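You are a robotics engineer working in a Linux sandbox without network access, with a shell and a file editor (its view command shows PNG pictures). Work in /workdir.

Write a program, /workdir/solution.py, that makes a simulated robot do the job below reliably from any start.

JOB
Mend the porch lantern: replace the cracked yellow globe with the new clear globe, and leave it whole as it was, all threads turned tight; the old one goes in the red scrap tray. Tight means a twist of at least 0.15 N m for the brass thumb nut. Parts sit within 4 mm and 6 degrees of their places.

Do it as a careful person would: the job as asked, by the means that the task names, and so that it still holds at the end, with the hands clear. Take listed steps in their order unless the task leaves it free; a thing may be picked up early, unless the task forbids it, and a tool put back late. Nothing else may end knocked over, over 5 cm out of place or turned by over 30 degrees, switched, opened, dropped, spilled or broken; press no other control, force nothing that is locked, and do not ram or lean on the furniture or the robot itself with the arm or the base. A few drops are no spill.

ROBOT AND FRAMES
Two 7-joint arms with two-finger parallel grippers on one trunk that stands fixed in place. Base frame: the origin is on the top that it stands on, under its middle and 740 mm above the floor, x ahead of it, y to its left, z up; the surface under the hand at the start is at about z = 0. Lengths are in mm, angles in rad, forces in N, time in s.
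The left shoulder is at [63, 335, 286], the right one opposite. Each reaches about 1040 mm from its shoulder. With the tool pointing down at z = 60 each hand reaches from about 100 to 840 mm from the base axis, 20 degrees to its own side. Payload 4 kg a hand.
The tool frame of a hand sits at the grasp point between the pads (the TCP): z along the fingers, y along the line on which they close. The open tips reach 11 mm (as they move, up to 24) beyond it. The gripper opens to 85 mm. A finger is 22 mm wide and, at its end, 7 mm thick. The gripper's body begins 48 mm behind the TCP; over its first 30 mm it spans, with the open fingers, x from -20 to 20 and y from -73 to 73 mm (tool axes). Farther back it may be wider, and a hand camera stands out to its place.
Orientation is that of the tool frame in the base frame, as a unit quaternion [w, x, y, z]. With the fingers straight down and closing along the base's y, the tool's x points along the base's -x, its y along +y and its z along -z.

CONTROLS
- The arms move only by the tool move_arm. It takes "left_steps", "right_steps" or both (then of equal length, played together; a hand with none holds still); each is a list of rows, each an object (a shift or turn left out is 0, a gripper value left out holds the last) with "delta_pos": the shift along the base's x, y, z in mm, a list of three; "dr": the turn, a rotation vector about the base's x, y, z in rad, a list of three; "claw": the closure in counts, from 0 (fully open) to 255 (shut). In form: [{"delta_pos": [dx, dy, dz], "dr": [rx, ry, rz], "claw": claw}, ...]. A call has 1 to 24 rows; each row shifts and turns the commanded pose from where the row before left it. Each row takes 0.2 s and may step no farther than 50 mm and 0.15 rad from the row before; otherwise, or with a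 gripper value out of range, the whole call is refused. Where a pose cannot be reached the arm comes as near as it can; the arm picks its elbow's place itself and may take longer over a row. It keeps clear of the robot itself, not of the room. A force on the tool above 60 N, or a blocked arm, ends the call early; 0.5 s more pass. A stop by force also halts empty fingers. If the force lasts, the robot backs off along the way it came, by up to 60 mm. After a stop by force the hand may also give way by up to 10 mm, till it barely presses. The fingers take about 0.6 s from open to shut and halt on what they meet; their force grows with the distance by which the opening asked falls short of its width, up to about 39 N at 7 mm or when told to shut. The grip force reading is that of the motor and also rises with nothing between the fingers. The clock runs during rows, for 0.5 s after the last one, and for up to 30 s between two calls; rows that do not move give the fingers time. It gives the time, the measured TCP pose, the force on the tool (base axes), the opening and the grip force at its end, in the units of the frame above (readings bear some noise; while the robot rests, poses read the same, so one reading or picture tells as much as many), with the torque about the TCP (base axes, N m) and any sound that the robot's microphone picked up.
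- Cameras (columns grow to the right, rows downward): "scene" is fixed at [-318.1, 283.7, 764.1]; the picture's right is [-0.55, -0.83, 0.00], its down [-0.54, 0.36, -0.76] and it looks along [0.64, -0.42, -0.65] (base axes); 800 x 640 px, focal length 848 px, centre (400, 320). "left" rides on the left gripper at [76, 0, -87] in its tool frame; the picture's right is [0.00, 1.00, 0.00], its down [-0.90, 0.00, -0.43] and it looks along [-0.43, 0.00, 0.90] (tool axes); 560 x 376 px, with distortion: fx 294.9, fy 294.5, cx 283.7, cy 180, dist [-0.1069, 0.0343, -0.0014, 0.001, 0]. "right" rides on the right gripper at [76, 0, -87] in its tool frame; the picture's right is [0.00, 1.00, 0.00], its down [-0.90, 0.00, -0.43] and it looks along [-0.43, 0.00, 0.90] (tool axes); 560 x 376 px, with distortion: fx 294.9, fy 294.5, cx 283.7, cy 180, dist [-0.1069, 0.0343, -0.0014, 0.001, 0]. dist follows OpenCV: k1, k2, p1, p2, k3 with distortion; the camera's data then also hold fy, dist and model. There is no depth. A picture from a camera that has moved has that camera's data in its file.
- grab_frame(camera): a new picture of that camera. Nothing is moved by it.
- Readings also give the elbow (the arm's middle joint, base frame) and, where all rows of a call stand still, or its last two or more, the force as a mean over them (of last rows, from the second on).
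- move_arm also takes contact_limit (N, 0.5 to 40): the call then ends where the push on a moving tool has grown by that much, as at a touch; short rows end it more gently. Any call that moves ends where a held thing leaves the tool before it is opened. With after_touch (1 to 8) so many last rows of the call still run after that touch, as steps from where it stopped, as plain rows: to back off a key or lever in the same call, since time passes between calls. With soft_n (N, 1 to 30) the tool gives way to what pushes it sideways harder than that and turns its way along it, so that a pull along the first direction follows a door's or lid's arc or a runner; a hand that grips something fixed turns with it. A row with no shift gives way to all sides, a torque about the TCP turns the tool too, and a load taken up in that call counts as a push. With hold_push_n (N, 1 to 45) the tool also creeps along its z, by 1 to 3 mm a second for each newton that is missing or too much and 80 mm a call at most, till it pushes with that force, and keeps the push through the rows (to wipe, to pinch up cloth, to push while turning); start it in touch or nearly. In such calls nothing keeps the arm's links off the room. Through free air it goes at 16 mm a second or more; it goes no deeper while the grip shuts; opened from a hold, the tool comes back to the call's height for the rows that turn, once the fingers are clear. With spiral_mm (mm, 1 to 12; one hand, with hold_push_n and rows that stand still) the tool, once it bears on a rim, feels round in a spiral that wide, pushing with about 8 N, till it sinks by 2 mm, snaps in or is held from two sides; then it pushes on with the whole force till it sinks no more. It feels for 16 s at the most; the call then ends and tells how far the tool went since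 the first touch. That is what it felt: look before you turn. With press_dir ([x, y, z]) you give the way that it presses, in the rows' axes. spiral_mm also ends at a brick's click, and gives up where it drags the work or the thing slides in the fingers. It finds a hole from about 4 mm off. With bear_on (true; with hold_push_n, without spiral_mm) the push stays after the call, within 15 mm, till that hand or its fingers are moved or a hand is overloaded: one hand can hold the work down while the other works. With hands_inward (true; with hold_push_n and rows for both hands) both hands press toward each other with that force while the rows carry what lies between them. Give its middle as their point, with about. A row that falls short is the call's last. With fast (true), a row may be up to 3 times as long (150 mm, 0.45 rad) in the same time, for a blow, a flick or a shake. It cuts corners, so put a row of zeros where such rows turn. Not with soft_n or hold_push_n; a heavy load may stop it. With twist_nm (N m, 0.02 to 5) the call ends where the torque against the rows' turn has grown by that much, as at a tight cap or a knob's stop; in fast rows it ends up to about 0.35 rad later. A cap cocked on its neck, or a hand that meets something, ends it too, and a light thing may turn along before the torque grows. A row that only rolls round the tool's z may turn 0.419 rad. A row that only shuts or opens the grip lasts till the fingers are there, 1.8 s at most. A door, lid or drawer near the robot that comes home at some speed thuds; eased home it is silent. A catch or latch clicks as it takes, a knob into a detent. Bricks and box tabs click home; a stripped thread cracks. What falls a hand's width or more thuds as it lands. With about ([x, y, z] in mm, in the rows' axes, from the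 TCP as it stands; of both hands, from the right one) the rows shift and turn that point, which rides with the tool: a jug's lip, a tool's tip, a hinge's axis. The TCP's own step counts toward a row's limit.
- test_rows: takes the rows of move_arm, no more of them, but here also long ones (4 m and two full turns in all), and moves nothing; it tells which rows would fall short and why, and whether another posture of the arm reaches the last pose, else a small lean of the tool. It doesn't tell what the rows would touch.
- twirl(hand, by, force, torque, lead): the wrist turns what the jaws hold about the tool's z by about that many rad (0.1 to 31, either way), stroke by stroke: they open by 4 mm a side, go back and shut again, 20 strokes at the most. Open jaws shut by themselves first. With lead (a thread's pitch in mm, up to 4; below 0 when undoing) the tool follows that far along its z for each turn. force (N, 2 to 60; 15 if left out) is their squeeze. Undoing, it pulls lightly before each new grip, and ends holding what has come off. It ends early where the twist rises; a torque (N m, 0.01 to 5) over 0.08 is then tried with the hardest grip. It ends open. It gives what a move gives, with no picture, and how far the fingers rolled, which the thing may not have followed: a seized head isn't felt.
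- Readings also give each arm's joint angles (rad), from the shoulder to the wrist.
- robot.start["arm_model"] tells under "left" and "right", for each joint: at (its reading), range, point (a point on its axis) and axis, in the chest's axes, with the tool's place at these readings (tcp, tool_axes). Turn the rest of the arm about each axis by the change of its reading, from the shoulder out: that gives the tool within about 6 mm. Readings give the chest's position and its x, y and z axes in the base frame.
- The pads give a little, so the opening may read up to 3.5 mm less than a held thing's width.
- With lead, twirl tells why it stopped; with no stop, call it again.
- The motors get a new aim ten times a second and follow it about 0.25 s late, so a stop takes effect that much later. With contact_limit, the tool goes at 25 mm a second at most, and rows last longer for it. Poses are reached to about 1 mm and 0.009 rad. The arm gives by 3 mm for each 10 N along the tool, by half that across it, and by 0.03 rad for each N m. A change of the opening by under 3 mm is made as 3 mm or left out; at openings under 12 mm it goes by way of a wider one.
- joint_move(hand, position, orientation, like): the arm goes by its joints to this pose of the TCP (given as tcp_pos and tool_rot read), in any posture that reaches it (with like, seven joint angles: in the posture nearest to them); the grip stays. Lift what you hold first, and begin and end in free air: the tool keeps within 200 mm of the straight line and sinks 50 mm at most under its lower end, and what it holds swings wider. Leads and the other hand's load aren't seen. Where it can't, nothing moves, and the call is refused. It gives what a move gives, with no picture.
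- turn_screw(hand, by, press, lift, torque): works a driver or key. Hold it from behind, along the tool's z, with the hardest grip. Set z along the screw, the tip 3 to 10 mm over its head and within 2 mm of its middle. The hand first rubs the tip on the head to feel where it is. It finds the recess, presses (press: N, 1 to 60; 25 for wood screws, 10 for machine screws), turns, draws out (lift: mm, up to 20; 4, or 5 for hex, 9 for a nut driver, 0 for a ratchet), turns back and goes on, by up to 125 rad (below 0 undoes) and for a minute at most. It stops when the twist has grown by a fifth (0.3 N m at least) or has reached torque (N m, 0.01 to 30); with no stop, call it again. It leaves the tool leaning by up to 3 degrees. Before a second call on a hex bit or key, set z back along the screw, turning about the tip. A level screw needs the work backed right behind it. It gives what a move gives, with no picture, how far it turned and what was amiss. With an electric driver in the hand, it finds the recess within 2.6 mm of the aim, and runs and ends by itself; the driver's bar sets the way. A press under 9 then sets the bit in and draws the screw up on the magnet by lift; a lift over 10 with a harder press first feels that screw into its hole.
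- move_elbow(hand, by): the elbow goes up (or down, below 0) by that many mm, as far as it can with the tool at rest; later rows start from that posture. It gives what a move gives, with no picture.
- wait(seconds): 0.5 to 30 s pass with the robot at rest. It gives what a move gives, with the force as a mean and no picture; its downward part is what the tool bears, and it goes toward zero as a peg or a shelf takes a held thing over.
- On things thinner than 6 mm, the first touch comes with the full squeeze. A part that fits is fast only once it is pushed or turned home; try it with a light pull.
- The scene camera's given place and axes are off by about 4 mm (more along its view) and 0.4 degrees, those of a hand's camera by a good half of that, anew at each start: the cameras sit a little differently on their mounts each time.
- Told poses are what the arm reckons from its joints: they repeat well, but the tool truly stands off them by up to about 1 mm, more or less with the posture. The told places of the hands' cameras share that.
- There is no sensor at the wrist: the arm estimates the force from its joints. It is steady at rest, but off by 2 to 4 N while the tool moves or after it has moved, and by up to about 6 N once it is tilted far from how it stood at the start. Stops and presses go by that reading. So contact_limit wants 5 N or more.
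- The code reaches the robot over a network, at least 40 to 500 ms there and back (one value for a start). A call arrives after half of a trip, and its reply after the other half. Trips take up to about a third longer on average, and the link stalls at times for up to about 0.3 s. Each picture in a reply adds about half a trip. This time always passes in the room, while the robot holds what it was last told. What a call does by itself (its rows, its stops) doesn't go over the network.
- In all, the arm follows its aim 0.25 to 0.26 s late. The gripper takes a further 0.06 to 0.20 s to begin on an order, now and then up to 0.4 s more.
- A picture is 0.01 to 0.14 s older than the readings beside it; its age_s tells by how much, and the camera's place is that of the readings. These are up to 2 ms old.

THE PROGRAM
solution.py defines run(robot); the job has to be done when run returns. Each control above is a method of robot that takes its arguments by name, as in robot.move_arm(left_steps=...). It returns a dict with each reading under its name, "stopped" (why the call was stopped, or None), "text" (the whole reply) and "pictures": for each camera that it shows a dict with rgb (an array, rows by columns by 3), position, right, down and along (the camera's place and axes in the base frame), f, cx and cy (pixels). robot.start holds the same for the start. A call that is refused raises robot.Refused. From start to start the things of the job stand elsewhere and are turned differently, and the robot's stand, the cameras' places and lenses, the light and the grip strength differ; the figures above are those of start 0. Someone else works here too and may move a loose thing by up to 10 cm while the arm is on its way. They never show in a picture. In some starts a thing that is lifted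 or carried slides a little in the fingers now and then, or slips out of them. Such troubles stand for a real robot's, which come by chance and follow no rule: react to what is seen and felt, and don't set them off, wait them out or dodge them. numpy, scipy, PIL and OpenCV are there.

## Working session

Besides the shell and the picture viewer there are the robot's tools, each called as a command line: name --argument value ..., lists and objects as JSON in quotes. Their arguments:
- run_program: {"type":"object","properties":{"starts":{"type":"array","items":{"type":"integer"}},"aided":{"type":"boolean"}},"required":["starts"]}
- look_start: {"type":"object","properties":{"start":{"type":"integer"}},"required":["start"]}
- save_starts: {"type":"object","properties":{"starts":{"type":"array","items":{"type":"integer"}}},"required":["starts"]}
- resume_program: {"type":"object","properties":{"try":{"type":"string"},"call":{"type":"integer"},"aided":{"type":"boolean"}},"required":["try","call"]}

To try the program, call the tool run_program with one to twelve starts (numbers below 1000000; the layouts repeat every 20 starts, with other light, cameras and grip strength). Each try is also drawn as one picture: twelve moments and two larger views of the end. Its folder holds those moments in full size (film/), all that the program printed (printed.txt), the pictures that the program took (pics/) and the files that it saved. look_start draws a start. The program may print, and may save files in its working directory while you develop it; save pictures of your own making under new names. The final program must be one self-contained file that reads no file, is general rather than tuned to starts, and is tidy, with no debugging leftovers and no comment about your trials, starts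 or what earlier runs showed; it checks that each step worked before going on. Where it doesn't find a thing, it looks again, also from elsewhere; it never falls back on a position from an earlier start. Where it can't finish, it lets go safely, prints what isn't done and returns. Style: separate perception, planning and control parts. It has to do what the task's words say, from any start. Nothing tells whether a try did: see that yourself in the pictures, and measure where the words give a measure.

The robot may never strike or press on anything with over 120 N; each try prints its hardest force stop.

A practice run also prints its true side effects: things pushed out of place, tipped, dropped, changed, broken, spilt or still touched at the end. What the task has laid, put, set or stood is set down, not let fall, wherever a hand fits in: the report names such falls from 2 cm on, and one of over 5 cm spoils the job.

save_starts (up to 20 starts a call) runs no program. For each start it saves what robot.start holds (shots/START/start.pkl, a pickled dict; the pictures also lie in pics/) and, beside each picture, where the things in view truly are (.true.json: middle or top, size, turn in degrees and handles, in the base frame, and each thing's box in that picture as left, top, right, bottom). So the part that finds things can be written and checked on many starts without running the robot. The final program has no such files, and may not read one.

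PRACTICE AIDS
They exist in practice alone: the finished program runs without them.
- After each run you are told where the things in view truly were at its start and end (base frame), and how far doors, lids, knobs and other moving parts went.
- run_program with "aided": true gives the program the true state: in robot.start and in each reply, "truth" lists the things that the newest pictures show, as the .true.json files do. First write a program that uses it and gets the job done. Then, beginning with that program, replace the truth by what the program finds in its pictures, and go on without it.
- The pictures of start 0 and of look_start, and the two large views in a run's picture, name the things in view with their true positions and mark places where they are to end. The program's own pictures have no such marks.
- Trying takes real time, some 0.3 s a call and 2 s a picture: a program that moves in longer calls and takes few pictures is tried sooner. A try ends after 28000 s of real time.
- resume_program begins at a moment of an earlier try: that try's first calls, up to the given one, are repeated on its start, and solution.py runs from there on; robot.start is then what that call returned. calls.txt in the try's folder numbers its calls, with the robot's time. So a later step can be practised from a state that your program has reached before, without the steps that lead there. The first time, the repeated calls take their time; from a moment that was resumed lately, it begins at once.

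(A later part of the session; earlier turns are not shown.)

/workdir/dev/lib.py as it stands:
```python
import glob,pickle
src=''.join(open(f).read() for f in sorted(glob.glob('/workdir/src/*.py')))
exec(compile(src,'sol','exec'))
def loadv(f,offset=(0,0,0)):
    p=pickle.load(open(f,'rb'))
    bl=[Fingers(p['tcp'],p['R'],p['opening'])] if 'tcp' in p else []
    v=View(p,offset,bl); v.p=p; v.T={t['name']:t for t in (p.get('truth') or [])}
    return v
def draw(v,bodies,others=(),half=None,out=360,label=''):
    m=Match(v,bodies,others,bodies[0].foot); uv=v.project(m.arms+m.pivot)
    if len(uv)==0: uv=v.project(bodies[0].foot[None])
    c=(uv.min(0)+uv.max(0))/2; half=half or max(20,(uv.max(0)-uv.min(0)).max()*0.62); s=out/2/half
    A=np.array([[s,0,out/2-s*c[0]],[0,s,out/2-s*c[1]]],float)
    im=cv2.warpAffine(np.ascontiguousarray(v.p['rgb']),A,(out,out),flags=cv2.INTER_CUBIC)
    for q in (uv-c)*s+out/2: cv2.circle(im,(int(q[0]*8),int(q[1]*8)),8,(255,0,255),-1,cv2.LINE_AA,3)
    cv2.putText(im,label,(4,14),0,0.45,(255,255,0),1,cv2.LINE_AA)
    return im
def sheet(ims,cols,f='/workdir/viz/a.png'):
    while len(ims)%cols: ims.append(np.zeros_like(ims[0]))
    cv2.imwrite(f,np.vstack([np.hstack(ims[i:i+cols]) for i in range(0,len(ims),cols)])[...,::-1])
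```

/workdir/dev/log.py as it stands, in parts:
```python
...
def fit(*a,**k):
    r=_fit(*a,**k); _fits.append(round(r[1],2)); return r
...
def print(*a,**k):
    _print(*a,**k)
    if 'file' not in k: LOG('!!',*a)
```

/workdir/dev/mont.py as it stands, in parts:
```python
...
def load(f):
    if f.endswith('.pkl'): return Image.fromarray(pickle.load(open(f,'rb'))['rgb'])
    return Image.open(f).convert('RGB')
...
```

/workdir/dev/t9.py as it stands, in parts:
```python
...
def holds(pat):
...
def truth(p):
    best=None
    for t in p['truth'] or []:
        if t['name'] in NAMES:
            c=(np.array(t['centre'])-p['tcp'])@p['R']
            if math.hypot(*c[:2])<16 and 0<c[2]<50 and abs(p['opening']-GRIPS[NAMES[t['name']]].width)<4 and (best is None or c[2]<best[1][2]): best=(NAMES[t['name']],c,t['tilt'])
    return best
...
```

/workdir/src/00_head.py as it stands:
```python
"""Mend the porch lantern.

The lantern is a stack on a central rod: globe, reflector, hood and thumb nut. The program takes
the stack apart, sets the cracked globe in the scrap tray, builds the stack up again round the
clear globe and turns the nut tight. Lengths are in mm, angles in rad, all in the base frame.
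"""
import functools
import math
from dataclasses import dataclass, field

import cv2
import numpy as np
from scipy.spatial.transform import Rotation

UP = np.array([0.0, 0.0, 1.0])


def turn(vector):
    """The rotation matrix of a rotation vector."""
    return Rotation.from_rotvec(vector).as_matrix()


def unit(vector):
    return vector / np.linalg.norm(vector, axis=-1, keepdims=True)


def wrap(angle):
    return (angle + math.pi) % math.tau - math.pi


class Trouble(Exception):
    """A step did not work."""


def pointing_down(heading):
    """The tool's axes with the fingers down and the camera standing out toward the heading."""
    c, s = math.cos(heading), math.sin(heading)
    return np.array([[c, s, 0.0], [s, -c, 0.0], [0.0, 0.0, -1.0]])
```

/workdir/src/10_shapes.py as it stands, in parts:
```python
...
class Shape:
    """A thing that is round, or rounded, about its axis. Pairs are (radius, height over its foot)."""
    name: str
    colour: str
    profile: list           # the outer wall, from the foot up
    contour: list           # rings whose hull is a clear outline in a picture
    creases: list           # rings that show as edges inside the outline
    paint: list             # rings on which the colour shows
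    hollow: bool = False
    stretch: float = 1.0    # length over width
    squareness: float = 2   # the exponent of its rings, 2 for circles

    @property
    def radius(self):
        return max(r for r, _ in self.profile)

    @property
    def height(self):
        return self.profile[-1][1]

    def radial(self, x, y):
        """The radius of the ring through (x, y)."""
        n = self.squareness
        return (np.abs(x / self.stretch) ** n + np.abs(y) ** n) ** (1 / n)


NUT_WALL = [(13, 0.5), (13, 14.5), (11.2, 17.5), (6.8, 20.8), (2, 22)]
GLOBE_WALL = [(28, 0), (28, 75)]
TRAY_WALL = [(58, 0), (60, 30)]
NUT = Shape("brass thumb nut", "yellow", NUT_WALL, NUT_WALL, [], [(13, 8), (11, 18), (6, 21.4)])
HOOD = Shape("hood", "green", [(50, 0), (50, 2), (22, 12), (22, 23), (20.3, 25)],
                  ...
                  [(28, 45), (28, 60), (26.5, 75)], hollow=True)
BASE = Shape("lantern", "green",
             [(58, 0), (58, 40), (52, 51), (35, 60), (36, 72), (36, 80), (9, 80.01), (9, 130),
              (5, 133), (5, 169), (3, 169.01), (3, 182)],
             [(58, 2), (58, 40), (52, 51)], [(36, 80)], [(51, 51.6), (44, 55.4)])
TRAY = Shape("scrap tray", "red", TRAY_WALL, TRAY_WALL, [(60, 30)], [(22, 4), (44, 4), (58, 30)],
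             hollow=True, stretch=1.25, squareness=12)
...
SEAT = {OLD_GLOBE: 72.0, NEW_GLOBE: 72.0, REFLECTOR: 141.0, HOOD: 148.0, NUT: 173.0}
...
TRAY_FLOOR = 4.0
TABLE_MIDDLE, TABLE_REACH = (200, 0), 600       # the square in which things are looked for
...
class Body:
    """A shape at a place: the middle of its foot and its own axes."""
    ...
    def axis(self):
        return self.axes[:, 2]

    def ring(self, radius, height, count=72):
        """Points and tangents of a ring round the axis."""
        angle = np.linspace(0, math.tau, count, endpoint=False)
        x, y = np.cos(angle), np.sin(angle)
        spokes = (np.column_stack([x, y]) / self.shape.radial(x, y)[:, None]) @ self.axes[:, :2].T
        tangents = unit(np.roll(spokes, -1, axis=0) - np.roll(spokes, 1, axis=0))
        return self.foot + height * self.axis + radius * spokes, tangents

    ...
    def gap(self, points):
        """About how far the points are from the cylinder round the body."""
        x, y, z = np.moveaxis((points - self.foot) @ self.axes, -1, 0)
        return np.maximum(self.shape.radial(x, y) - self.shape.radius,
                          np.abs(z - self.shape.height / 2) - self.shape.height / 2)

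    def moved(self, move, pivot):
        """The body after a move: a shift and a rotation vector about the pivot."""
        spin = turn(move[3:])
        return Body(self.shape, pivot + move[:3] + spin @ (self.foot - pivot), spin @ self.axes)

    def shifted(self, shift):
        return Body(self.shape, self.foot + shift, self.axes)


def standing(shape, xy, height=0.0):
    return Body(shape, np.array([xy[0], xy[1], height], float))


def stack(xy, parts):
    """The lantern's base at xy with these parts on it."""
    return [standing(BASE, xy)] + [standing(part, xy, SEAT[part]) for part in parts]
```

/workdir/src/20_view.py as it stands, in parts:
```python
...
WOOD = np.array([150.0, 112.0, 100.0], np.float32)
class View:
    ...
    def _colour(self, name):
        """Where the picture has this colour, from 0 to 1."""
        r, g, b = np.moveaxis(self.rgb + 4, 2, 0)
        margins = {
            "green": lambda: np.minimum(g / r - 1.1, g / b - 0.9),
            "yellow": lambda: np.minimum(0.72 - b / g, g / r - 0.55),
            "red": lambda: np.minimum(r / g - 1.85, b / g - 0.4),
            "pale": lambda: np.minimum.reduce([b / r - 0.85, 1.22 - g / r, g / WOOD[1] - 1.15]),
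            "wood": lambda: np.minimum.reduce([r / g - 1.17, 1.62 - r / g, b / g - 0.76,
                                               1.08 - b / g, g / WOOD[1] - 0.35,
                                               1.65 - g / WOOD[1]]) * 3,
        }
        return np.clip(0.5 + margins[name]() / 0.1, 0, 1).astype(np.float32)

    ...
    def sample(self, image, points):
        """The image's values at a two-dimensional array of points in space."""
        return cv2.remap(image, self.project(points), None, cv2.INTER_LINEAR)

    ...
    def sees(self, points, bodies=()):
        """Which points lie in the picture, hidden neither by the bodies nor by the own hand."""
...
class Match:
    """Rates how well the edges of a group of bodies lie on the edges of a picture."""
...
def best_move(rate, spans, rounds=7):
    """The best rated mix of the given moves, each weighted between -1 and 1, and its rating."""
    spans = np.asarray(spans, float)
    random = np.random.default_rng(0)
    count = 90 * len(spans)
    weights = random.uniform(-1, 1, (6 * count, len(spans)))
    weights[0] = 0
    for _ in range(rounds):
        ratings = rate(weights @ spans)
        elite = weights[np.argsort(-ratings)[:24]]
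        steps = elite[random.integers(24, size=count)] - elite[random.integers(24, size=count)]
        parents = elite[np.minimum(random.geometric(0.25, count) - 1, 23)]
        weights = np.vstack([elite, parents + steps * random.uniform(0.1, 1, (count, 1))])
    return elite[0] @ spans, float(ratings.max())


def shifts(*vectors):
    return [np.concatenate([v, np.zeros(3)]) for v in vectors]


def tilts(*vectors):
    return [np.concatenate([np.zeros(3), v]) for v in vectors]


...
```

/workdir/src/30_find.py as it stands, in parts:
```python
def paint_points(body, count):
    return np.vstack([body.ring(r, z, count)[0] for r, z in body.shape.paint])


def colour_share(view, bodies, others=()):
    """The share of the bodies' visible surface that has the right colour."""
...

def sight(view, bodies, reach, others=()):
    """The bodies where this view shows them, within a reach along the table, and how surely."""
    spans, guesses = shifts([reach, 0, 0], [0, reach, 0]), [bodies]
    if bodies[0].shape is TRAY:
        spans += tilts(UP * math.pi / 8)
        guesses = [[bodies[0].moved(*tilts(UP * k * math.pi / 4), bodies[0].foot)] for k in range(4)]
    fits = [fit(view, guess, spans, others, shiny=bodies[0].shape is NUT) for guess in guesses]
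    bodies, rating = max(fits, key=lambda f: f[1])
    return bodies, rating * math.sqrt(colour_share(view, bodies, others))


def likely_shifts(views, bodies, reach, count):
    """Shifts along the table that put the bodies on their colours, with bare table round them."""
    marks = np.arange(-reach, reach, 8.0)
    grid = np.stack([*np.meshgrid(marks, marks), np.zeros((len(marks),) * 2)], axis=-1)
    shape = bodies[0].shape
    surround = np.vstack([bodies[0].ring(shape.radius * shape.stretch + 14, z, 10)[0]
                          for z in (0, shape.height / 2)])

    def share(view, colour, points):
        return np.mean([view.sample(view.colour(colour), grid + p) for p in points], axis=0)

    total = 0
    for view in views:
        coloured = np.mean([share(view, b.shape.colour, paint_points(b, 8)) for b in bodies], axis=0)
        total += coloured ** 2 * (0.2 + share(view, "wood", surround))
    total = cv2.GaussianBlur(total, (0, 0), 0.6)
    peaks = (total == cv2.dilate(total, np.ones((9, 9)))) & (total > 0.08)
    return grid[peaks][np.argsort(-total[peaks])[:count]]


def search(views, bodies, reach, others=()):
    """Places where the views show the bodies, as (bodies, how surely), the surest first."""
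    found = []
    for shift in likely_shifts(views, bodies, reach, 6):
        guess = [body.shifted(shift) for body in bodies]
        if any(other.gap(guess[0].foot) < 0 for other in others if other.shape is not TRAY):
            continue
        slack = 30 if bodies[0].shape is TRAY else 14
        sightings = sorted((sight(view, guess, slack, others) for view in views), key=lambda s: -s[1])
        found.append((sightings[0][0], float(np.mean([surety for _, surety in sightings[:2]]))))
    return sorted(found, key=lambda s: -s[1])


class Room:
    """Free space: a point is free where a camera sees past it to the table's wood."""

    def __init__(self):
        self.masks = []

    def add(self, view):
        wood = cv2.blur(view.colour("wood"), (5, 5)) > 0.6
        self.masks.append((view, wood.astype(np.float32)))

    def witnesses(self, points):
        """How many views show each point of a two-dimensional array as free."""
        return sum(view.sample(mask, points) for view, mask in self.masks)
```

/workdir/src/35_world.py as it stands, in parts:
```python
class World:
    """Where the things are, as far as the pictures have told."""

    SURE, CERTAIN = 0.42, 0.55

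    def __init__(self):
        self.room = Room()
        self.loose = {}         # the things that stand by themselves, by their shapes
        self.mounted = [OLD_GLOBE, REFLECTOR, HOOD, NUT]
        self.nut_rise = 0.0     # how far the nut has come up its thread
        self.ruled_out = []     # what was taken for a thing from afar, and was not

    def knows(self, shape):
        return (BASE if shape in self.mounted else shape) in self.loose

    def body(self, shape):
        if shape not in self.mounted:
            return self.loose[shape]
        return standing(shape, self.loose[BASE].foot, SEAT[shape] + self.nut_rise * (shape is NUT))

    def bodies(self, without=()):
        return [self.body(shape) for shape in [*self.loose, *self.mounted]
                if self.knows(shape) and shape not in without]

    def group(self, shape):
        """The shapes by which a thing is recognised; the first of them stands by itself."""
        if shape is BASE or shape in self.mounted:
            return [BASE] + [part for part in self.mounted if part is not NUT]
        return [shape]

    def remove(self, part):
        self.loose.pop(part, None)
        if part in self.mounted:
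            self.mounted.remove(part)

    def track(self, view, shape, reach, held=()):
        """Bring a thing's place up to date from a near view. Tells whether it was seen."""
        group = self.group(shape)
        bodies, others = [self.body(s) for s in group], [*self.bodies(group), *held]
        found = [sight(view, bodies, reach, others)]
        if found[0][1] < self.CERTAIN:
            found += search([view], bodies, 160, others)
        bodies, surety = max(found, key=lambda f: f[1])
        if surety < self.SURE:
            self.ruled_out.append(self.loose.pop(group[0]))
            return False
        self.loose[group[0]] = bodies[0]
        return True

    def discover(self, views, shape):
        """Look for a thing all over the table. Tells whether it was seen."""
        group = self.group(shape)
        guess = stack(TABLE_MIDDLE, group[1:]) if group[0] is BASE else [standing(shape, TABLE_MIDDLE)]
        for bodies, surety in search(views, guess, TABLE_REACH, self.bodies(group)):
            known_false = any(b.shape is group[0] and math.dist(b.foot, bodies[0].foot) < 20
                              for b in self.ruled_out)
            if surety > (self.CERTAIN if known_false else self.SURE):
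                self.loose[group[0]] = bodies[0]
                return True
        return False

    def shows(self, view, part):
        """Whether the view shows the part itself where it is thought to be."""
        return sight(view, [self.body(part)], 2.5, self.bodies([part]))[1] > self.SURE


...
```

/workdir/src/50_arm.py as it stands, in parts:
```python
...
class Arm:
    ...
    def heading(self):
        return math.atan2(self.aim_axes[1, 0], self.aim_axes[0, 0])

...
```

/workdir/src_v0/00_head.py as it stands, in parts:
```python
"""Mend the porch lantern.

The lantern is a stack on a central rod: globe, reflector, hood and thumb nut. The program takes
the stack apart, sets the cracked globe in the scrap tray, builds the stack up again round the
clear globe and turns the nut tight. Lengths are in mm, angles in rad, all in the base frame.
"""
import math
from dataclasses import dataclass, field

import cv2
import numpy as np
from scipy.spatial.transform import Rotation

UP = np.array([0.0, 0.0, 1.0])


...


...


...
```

```bash
cd /workdir && grep -h "sp=" runs/009*/log.txt | cut -c1-150 | sed 's/h-\?[0-9.]* //; s/o[0-9./]* q[-0-9.,]* ho=8.0 sp=3.5 the//' ; cat > dev/t10.py <<'E'
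__name__='x'
exec(open('/workdir/dev/t9.py').read())
from collections import defaultdict
R=defaultdict(list)
for h in holds('009*'):
    for i,(f,l) in enumerate(h):
        p=pickle.load(open(f,'rb')); t=truth(p)
        if t is None: continue
        v=loadv(f,p['offset']); S=t[0]; tcp,A=p['tcp'],p['R']; x,y,z=A.T
        if abs(A[2,2])<0.999: continue
        tr=t[1]+[0,0,S.height/2]
        g=Body(S,tcp+z*h[0][1][2])
        out=[]
        if S is NUT:
            for sh in (True,False):
                (b,),r=fit(v,[g],shifts(5*x,2*y),shiny=sh); e=(b.foot-tcp)@A-tr; out+=[e[0],e[1],r]
        else:
            (b,),r=fit(v,[g.shifted(2*z)],shifts(5*x,2*y,8*z)); e=(b.foot-tcp)@A-tr; out+=[*e,r]
            (b,),r=fit(v,[b],shifts(2*x,0.3*y,2*z)+tilts(0.35*y),pivot=tcp+16*z); e=(b.foot-tcp)@A-tr; out+=[e[0],e[2],np.degrees(b.axis@x),r]
        R[S.name].append((f[23+4:].replace('.pkl',''),i,out))
np.set_printoptions(suppress=True,linewidth=200)
for k,v in R.items():
    a=np.array([o for _,_,o in v]); print(k,len(a),'\n mean',a.mean(0).round(2),'\n std ',a.std(0).round(2),'\n min ',a.min(0).round(2),'\n max ',a.max(0).round(2))
    if k==NUT.name: print([(n,round(o[0],1),round(o[3],1)) for n,i,o in v])
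E
python3 dev/t10.py | sed 's/np.float64//g; s/[()]//g'
```

```text
#251 542s rm [327.4,-166.7,187.0] F[3,-4,7] T0.06  right tool went since the first touch: [-0.3, 0.3, -0.5]
#200 426s lm [292.5,-36.1,173.9] F[1,2,1] T0.13  left tool went since the first touch: [0.3, 3.1, -22.0]; r
#169 410s lm [188.9,-49.2,174.0] t2 F[2,0,6] T-0.11  left tool went since the first touch: [-0.3, -0.6, 0.0
#175 366s rm [259.3,-46.7,174.1] F[1,0,2] T0.09  right tool went since the first touch: [-0.3, -2.3, -22.0]
#215 478s lm [143.2,-0.9,173.7] F[-3,1,8] T0.00  left tool went since the first touch: [0.7, 0.7, -0.3]
#239 516s lm [140.4,-2.4,182.6] F[1,0,2] T0.07  left tool went since the first touch: [-1.8, -0.1, -13.1]; 
brass thumb nut 37 
 mean [ 0.64 -0.16  0.74  0.27 -0.24  0.65] 
 std  [0.95 0.96 0.07 0.91 0.81 0.11] 
 min  [-1.09 -2.12  0.53 -1.6  -1.78  0.47] 
 max  [3.42 1.53 0.86 2.25 1.21 0.83]
['043', 1.1, -0.3, '050', 1.9, 1.2, '265', 0.3, 0.2, '270', -0.2, -0.2, '275', 1.9, 1.2, '292', 0.8, 0.7, '297', -0.6, -0.4, '043', 0.6, 0.4, '050', 0.3, -0.0, '260', 0.9, 1.2, '044', 1.2, 1.0, '051', 0.9, 0.3, '207', 0.5, -0.1, '212', 0.6, 0.9, '043', 1.2, 0.2, '050', -0.1, -0.4, '212', -0.3, -1.3, '217', 0.9, 0.8, '222', 0.3, -0.3, '238', -0.1, -0.9, '243', 0.4, 0.4, '248', -0.9, -1.6, '265', 0.4, -0.4, '270', 0.6, 0.5, '275', -0.3, -1.0, '291', -0.5, -1.4, '296', 0.2, 0.1, '043', 3.2, 2.2, '050', 1.4, 0.8, '060', 1.3, 0.8, '043', 3.4, 2.3, '050', -0.0, -0.5, '043', 0.5, 0.7, '43', 0.7, 1.0, '50', 1.6, 1.1, '41', 0.9, 1.2, '46', -1.1, -0.3]
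hood 22 
 mean [-0.5   0.19  0.35  0.67 -0.52  0.36  0.12  0.67] 
 std  [0.75 0.82 0.64 0.03 0.74 0.64 0.21 0.03] 
 min  [-2.28 -1.78 -1.12  0.6  -2.29 -1.17 -0.12  0.6 ] 
 max  [0.91 1.88 1.54 0.75 0.89 1.44 0.64 0.75]
reflector 21 
 mean [-1.03  0.28  1.21  0.78 -1.29  1.47  0.91  0.79] 
 std  [1.07 0.52 1.18 0.06 1.14 1.07 0.7  0.06] 
 min  [-3.06 -0.76 -0.77  0.64 -3.89  0.12 -0.11  0.64] 
 max  [0.83 1.38 3.59 0.86 0.83 4.06 2.28 0.86]
cracked globe 12 
 mean [-0.65  0.14  0.97  0.78 -0.7   1.04  0.04  0.79] 
 std  [0.86 1.05 0.49 0.02 1.   0.47 0.45 0.02] 
 min  [-1.9  -2.02  0.04  0.75 -1.9   0.11 -0.71  0.75] 
 max  [1.02 1.62 1.65 0.82 1.22 1.72 0.8  0.83]
clear globe 11 
 mean [-0.36  0.07  0.31  0.77 -0.01  0.35 -0.25  0.77] 
 std  [0.61 0.92 0.67 0.03 0.64 0.62 0.22 0.03] 
 min  [-1.51 -1.16 -1.26  0.72 -1.15 -0.93 -0.51  0.72] 
 max  [0.62 1.66 1.11 0.81 1.06 1.18 0.1  0.81]
```

```bash
cd /workdir && cp -r src src_v1 && grep -h -o "heard: [a-z ,]*" runs/009*/log.txt | sort | uniq -c; cat > dev/t11.py <<'E'
__name__='x'
exec(open('/workdir/dev/t9.py').read())
from collections import defaultdict
np.set_printoptions(suppress=True,linewidth=200,precision=2)
R=defaultdict(list)
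for d in sorted(glob.glob('/workdir/runs/009*')):
    last=None
    for l in open(d+'/log.txt'):
        m=re.match(r'#(\d+) P[lr]',l)
        if m: last=d+'/p%03d.pkl'%int(m[1])
        m=re.match(r'  see (reflector|cracked globe|clear globe|brass thumb nut) (\S+) (\S+) \((\S+)\)',l)
        if m and float(m[4])>0.6:
            S={s.name:s for s in SEAT}[m[1]]; p=pickle.load(open(last,'rb')); v=loadv(last,p['offset']); b=Body(S,np.array(eval(m[2])))
            P=paint_points(b,32); P=P[v.sees(P,[b])]
            if len(P)<9: continue
            r,g,bl=v.sample(v.rgb+4,P[None])[0].T
            R[S.name].append([np.median(g/r),np.median(bl/r),np.median(bl/g),np.median(g/WOOD[1]),np.percentile(g/WOOD[1],25),float(m[3])/float(m[4])])
for k,a in R.items():
    a=np.array(a); print(k,len(a),'g/r b/r b/g g g25 ratio'); print(np.percentile(a,[0,10,50,90,100],axis=0)); print(a[np.argsort(a[:,5])[:3]])
E
python3 dev/t11.py
```

```text
      2 heard: thud
brass thumb nut 28 g/r b/r b/g g g25 ratio
[[0.64 0.2  0.28 0.63 0.41 0.86]
 [0.68 0.26 0.37 0.81 0.49 0.89]
 [0.73 0.29 0.4  0.93 0.55 0.94]
 [0.81 0.37 0.5  1.08 0.66 0.97]
 [0.86 0.41 0.55 1.28 0.84 0.98]]
[[0.7  0.32 0.47 1.01 0.57 0.86]
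 [0.67 0.33 0.48 0.9  0.55 0.87]
 [0.68 0.32 0.48 0.93 0.55 0.89]]
reflector 32 g/r b/r b/g g g25 ratio
[[0.82 0.72 0.88 1.38 1.31 0.29]
 [0.87 0.78 0.9  1.52 1.48 0.51]
 [0.92 0.89 0.97 1.65 1.61 0.81]
 [1.03 1.11 1.07 2.03 1.91 1.  ]
 [1.07 1.15 1.1  2.46 2.35 1.  ]]
[[0.82 0.72 0.88 1.56 1.49 0.29]
 [0.86 0.77 0.9  1.58 1.54 0.49]
 [0.87 0.78 0.9  1.59 1.55 0.49]]
cracked globe 7 g/r b/r b/g g g25 ratio
[[0.49 0.05 0.1  0.93 0.88 0.44]
 [0.49 0.07 0.13 0.93 0.89 0.48]
 [0.49 0.12 0.22 0.98 0.94 0.54]
 [0.51 0.15 0.32 1.06 0.99 0.57]
 [0.51 0.17 0.32 1.06 1.02 0.59]]
[[0.49 0.05 0.1  1.06 0.97 0.44]
 [0.49 0.14 0.32 0.98 0.96 0.5 ]
 [0.49 0.14 0.29 0.93 0.88 0.53]]
clear globe 20 g/r b/r b/g g g25 ratio
[[0.92 0.92 1.   1.73 1.26 0.93]
 [0.94 0.94 1.   1.8  1.37 0.96]
 [0.98 1.01 1.04 1.96 1.46 0.98]
 [1.04 1.12 1.07 2.07 1.75 1.  ]
 [1.07 1.16 1.11 2.09 1.81 1.  ]]
[[1.07 1.15 1.08 1.99 1.73 0.93]
 [0.92 0.92 1.   1.73 1.42 0.95]
 [0.94 0.94 1.   1.86 1.41 0.96]]
```

```bash
cd /workdir && python3 - <<'E'
def sub(f,old,new,n=1):
    s=open(f).read(); assert s.count(old)>=1,(f,old); open(f,'w').write(s.replace(old,new) if n==0 else s.replace(old,new,n))
def cut(f,a,b,new):
    s=open(f).read(); i=s.index(a); j=s.index(b,i) if b else len(s); open(f,'w').write(s[:i]+new+s[j:])
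f='src/00_head.py'
sub(f,'''UP = np.array([0.0, 0.0, 1.0])
''','''UP = np.array([0.0, 0.0, 1.0])
QUARTER = math.pi / 2
''')
cut(f,'def pointing_down',None,'''def pointing(heading, lean=0.0):
    """The tool's axes with the camera standing out toward the heading and the pads upright.

    With no lean the fingers point down; a lean swings them toward the heading.
    """
    c, s = math.cos(heading), math.sin(heading)
    return turn([lean * s, -lean * c, 0]) @ np.array([[c, s, 0.0], [s, -c, 0.0], [0.0, 0.0, -1.0]])


''')
f='src/10_shapes.py'
sub(f,'''    hollow: bool = False
''','''    rests: tuple = (0,)     # the ways it can rest, in quarter turns from upright
    hollow: bool = False
''')
cut(f,'NUT = Shape(','BASE = Shape','''NUT = Shape("brass thumb nut", "yellow", NUT_WALL, NUT_WALL, [(13, 0.5), (3, 0)],
            [(8, 0), (13, 8), (11, 18), (6, 21.4)], (0, 1, 2))
HOOD = Shape("hood", "green", [(50, 0), (50, 2), (22, 12), (22, 23), (20.3, 25)],
             [(50, 0), (50, 2)], [(20.3, 25), (3.5, 25)], [(40, 0), (44, 4.2), (32, 8.5), (17, 25)], (0, 2))
REFLECTOR = Shape("reflector", "white",
                  [(23.5, 0), (23.5, 6), (29.3, 6.01), (29.3, 8.5), (13, 8.51), (13, 20)],
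                  [(29.3, 6), (29.3, 8.5)], [(5.5, 20), (5.5, 0)],
                  [(16, 0), (25, 8.6), (19, 8.6), (9.5, 20)], (0, 2))
OLD_GLOBE = Shape("cracked globe", "yellow", GLOBE_WALL, GLOBE_WALL, [(28, 75), (25, 75)],
                  [(28, 30), (28, 55), (24.9, 30), (24.9, 55)], (0, 1), hollow=True)
NEW_GLOBE = Shape("clear globe", "pale", GLOBE_WALL, GLOBE_WALL, [(28, 75), (25, 75)],
                  [(28, 45), (28, 60), (26.5, 75)], (0, 1), hollow=True)
''')
sub(f,'''    def ring(self, radius''','''    @property
    def middle(self):
        return self.foot + self.axis * self.shape.height / 2

    @property
    def quarters(self):
        """How it rests: 0 upright, 1 on its side, 2 upside down."""
        return round(1 - self.axis[2])

    @property
    def bottom(self):
        return min(self.ring(r, z, 24)[0][:, 2].min() for r, z in self.shape.profile)

    def ring(self, radius''')
sub(f,'''def stack(''','''def resting(shape, point, quarters, yaw=0.0):
    """A shape that rests on this point, tipped by so many quarter turns toward the yaw."""
    body = Body(shape, np.zeros(3), turn(yaw * UP) @ turn([0, quarters * QUARTER, 0]))
    return body.shifted(point - [*body.middle[:2], body.bottom])


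def stack(''')
f='src/20_view.py'
sub(f,'g / r - 0.55),','g / r - 0.38),')
sub(f,'''            "wood": lambda''','''            "white": lambda: np.minimum.reduce([g / r - 0.77, 1.22 - g / r, b / g - 0.8,
                                                g / WOOD[1] - 1.2]),
            "wood": lambda''')
sub(f,'''    spans = np.asarray(spans, float)
    for scale in (1.0, 0.2):
        match = Match(view, bodies, others, bodies[0].foot if pivot is None else pivot, shiny)''','''    spans = np.asarray(spans, float)
    for scale in (1.0, 0.2):
        match = Match(view, bodies, others, bodies[0].middle if pivot is None else pivot, shiny)''')
f='src/30_find.py'
cut(f,'def sight(','def likely_shifts','''def poses(body, fallen):
    """The ways in which the body may stand where it is; all its rests if it may have fallen."""
    point = np.array([*body.middle[:2], body.bottom])
    if body.shape is TRAY:
        return [resting(TRAY, point, 0, k * math.pi / 4) for k in range(4)]
    if fallen:
        return [resting(body.shape, point, quarters, k * math.pi / 4)
                for quarters in body.shape.rests for k in range(8 if quarters == 1 else 1)]
    return [body]


def sight(view, bodies, reach, others=(), fallen=False):
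    """The bodies where this view shows them, within a reach along the table, and how surely."""
    sightings = []
    for first in poses(bodies[0], fallen):
        spans = shifts([reach, 0, 0], [0, reach, 0])
        if first.shape is TRAY or first.quarters == 1:
            spans += tilts(UP * math.pi / 7)
        found, rating = fit(view, [first, *bodies[1:]], spans, others, shiny=first.shape is NUT)
        sightings.append((found, rating))
    bodies, rating = max(sightings, key=lambda s: s[1])
    return bodies, rating * math.sqrt(colour_share(view, bodies, others))


''')
cut(f,'def search(','class Room','''def search(views, bodies, reach, others=(), fallen=False):
    """Places where the views show the bodies, as (bodies, how surely), the surest first."""
    found = []
    for shift in likely_shifts(views, bodies, reach, 7):
        guess = [body.shifted(shift) for body in bodies]
        if any(other.gap(guess[0].middle) < 0 for other in others if other.shape is not TRAY):
            continue
        slack = 30 if bodies[0].shape is TRAY else 22 if fallen else 14
        seen = sorted((sight(view, guess, slack, others, fallen) for view in views), key=lambda s: -s[1])
        found.append((seen[0][0], float(np.mean([surety for _, surety in seen[:2]]))))
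    return sorted(found, key=lambda s: -s[1])


''')
open('src/35_world.py','w').write('''class World:
    """Where the things are, as far as the pictures have told."""

    SURE, CERTAIN = 0.42, 0.55

    def __init__(self, fixtures):
        self.room = Room()
        self.fixtures = fixtures    # the robot's post and the feet of its arms
        self.loose = {}             # the things that rest by themselves, by their shapes
        self.mounted = [OLD_GLOBE, REFLECTOR, HOOD, NUT]
        self.rise = 0.0             # how high the topmost part sits over its seat
        self.fallen = set()         # the parts that may rest in any way
        self.ruled_out = []         # what was taken for a thing from afar, and was not

    def knows(self, shape):
        return (BASE if shape in self.mounted else shape) in self.loose

    def body(self, shape):
        if shape not in self.mounted:
            return self.loose[shape]
        height = SEAT[shape] + self.rise * (shape is self.mounted[-1])
        return standing(shape, self.loose[BASE].foot, height)

    def bodies(self, without=()):
        return [self.body(shape) for shape in [*self.loose, *self.mounted]
                if self.knows(shape) and shape not in without]

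    def group(self, shape):
        """The shapes by which a thing is recognised; the first of them rests by itself."""
        if shape is BASE or shape in self.mounted:
            return [BASE] + [part for part in self.mounted if part is not NUT]
        return [shape]

    def in_tray(self, shape):
        return (shape in self.loose and TRAY in self.loose and shape is not TRAY
                and self.loose[TRAY].gap(self.loose[shape].middle * [1, 1, 0] + 15 * UP) < -8)

    def put(self, body):
        """Note a thing that rests by itself, on the table or in the tray."""
        self.loose[body.shape] = body
        self.loose[body.shape] = body.shifted((TRAY_FLOOR * self.in_tray(body.shape) - body.bottom) * UP)

    def mount(self, part, rise=0.0):
        self.remove(part)
        self.mounted.append(part)
        self.rise = rise

    def remove(self, part):
        self.loose.pop(part, None)
        if part in self.mounted:
            self.mounted.remove(part)
            self.rise = 0.0

    def track(self, view, shape, reach, held=()):
        """Bring a thing's place up to date from a near view. Tells whether it was seen."""
        group = self.group(shape)
        bodies, others = [self.body(s) for s in group], [*self.bodies(group), *held]
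        fallen = group[0] in self.fallen
        found = [sight(view, bodies, reach, others, fallen)]
        if found[0][1] < self.CERTAIN:
            found += search([view], bodies, 160, others, fallen)
        bodies, surety = max(found, key=lambda f: f[1])
        if surety < self.SURE:
            self.ruled_out.append(self.loose.pop(group[0]))
            return False
        self.put(bodies[0])
        return True

    def discover(self, views, shape):
        """Look for a thing all over the table. Tells whether it was seen."""
        group = self.group(shape)
        guess = stack(TABLE_MIDDLE, group[1:]) if group[0] is BASE else [standing(shape, TABLE_MIDDLE)]
        for bodies, surety in search(views, guess, TABLE_REACH, self.bodies(group), group[0] in self.fallen):
            place = bodies[0].middle[:2]
            doubted = any(b.shape is group[0] and math.dist(b.middle[:2], place) < 20 for b in self.ruled_out)
            apart = np.linalg.norm(self.fixtures - place, axis=1).min() > 65
            if apart and surety > (self.CERTAIN if doubted else self.SURE):
                self.put(bodies[0])
                return True
        return False

    def shows(self, view, part):
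        """Whether the view shows the part itself where it is thought to be."""
        return sight(view, [self.body(part)], 2.5, self.bodies([part]))[1] > self.SURE

    def discover_on_rod(self, view, part):
        """Look for a part on the rod, where it may sit high and askew. Tells whether it was seen."""
        leeway = (BASE.height - SEAT[part]) / 2 if part.height < 40 else 6
        guess = standing(part, self.body(BASE).foot, SEAT[part] + leeway)
        spans = shifts([4, 0, 0], [0, 4, 0], leeway * UP)
        spans += tilts([0.2, 0, 0], [0, 0.2, 0]) * (part is not NUT)
        seen, rating = fit(view, [guess], spans, self.bodies(), shiny=part is NUT)
        if rating * math.sqrt(colour_share(view, seen, self.bodies())) < self.SURE:
            return False
        self.mount(part, max(0.0, seen[0].middle[2] - part.height / 2 - SEAT[part]))
        return True


class Hold:
    """How a part sits between the fingers, in the tool's axes."""

    def __init__(self, body, tcp, axes):
        self.shape = body.shape
        self.part = Body(body.shape, (body.foot - tcp) @ axes, axes.T @ body.axes)
        self.square_up()

    def square_up(self):
        """The pads centre the part and bring its axis into their plane."""
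        part = self.part
        spin = np.cross(part.axis, unit(part.axis * [1, 0, 1]))
        self.part = part.moved(np.concatenate([-part.middle * [0, 1, 0], spin]), part.middle)

    @property
    def lean(self):
        """The lean of the tool at which the part is upright."""
        x, _, z = self.part.axis
        return wrap(math.atan2(x, -z) - QUARTER) + QUARTER

    def placed(self, tcp, axes):
        """The part in the base frame, for this pose of the tool."""
        return Body(self.shape, tcp + axes @ self.part.foot, axes @ self.part.axes)

    def follow(self, view, tcp, axes):
        """Compare the part's outline with what is expected. Tells whether the part has slid."""
        x, y, z = axes.T
        guess = self.placed(tcp, axes)
        if self.shape is NUT:
            # Its outline is too round to tell how it has slid.
            fits = [fit(view, [guess], shifts(7 * x, 2 * y), shiny=shiny) for shiny in (False, True)]
            return abs(np.mean([(seen.foot - guess.foot) @ x for (seen,), _ in fits])) > 2.5
        spans = shifts(5 * x, 2 * y, 8 * z) + tilts(0.3 * y)
        (seen,), _ = fit(view, [guess.shifted(-3 * UP)], spans, pivot=tcp + 16 * z)
        change = np.append((seen.foot - guess.foot) @ axes, math.dist(seen.axis, guess.axis))
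        if (np.abs(change) < [1.8, math.inf, 2.5, 0.06]).all():
            return False
        self.part = Body(self.shape, (seen.foot - tcp) @ axes, axes.T @ seen.axes)
        self.square_up()
        return True

    def tool_pose(self, point, heading, lean=None):
        """The tool's pose that rests the part on this point; upright unless the lean is given."""
        axes = pointing(heading, self.lean if lean is None else lean)
        part = self.placed(np.zeros(3), axes)
        return point - [*part.middle[:2], part.bottom], axes


def camera_error(sightings):
    """A thing's true xy and the camera's offset, from (seen place, camera's axes) pairs."""
    matrix = np.vstack([np.hstack([np.eye(3)[:, :2], -axes]) for _, axes in sightings])
    solution = np.linalg.lstsq(matrix, np.concatenate([p for p, _ in sightings]), rcond=None)[0]
    return solution[:2], solution[2:]


''')
E
```

```text
(no output)
```

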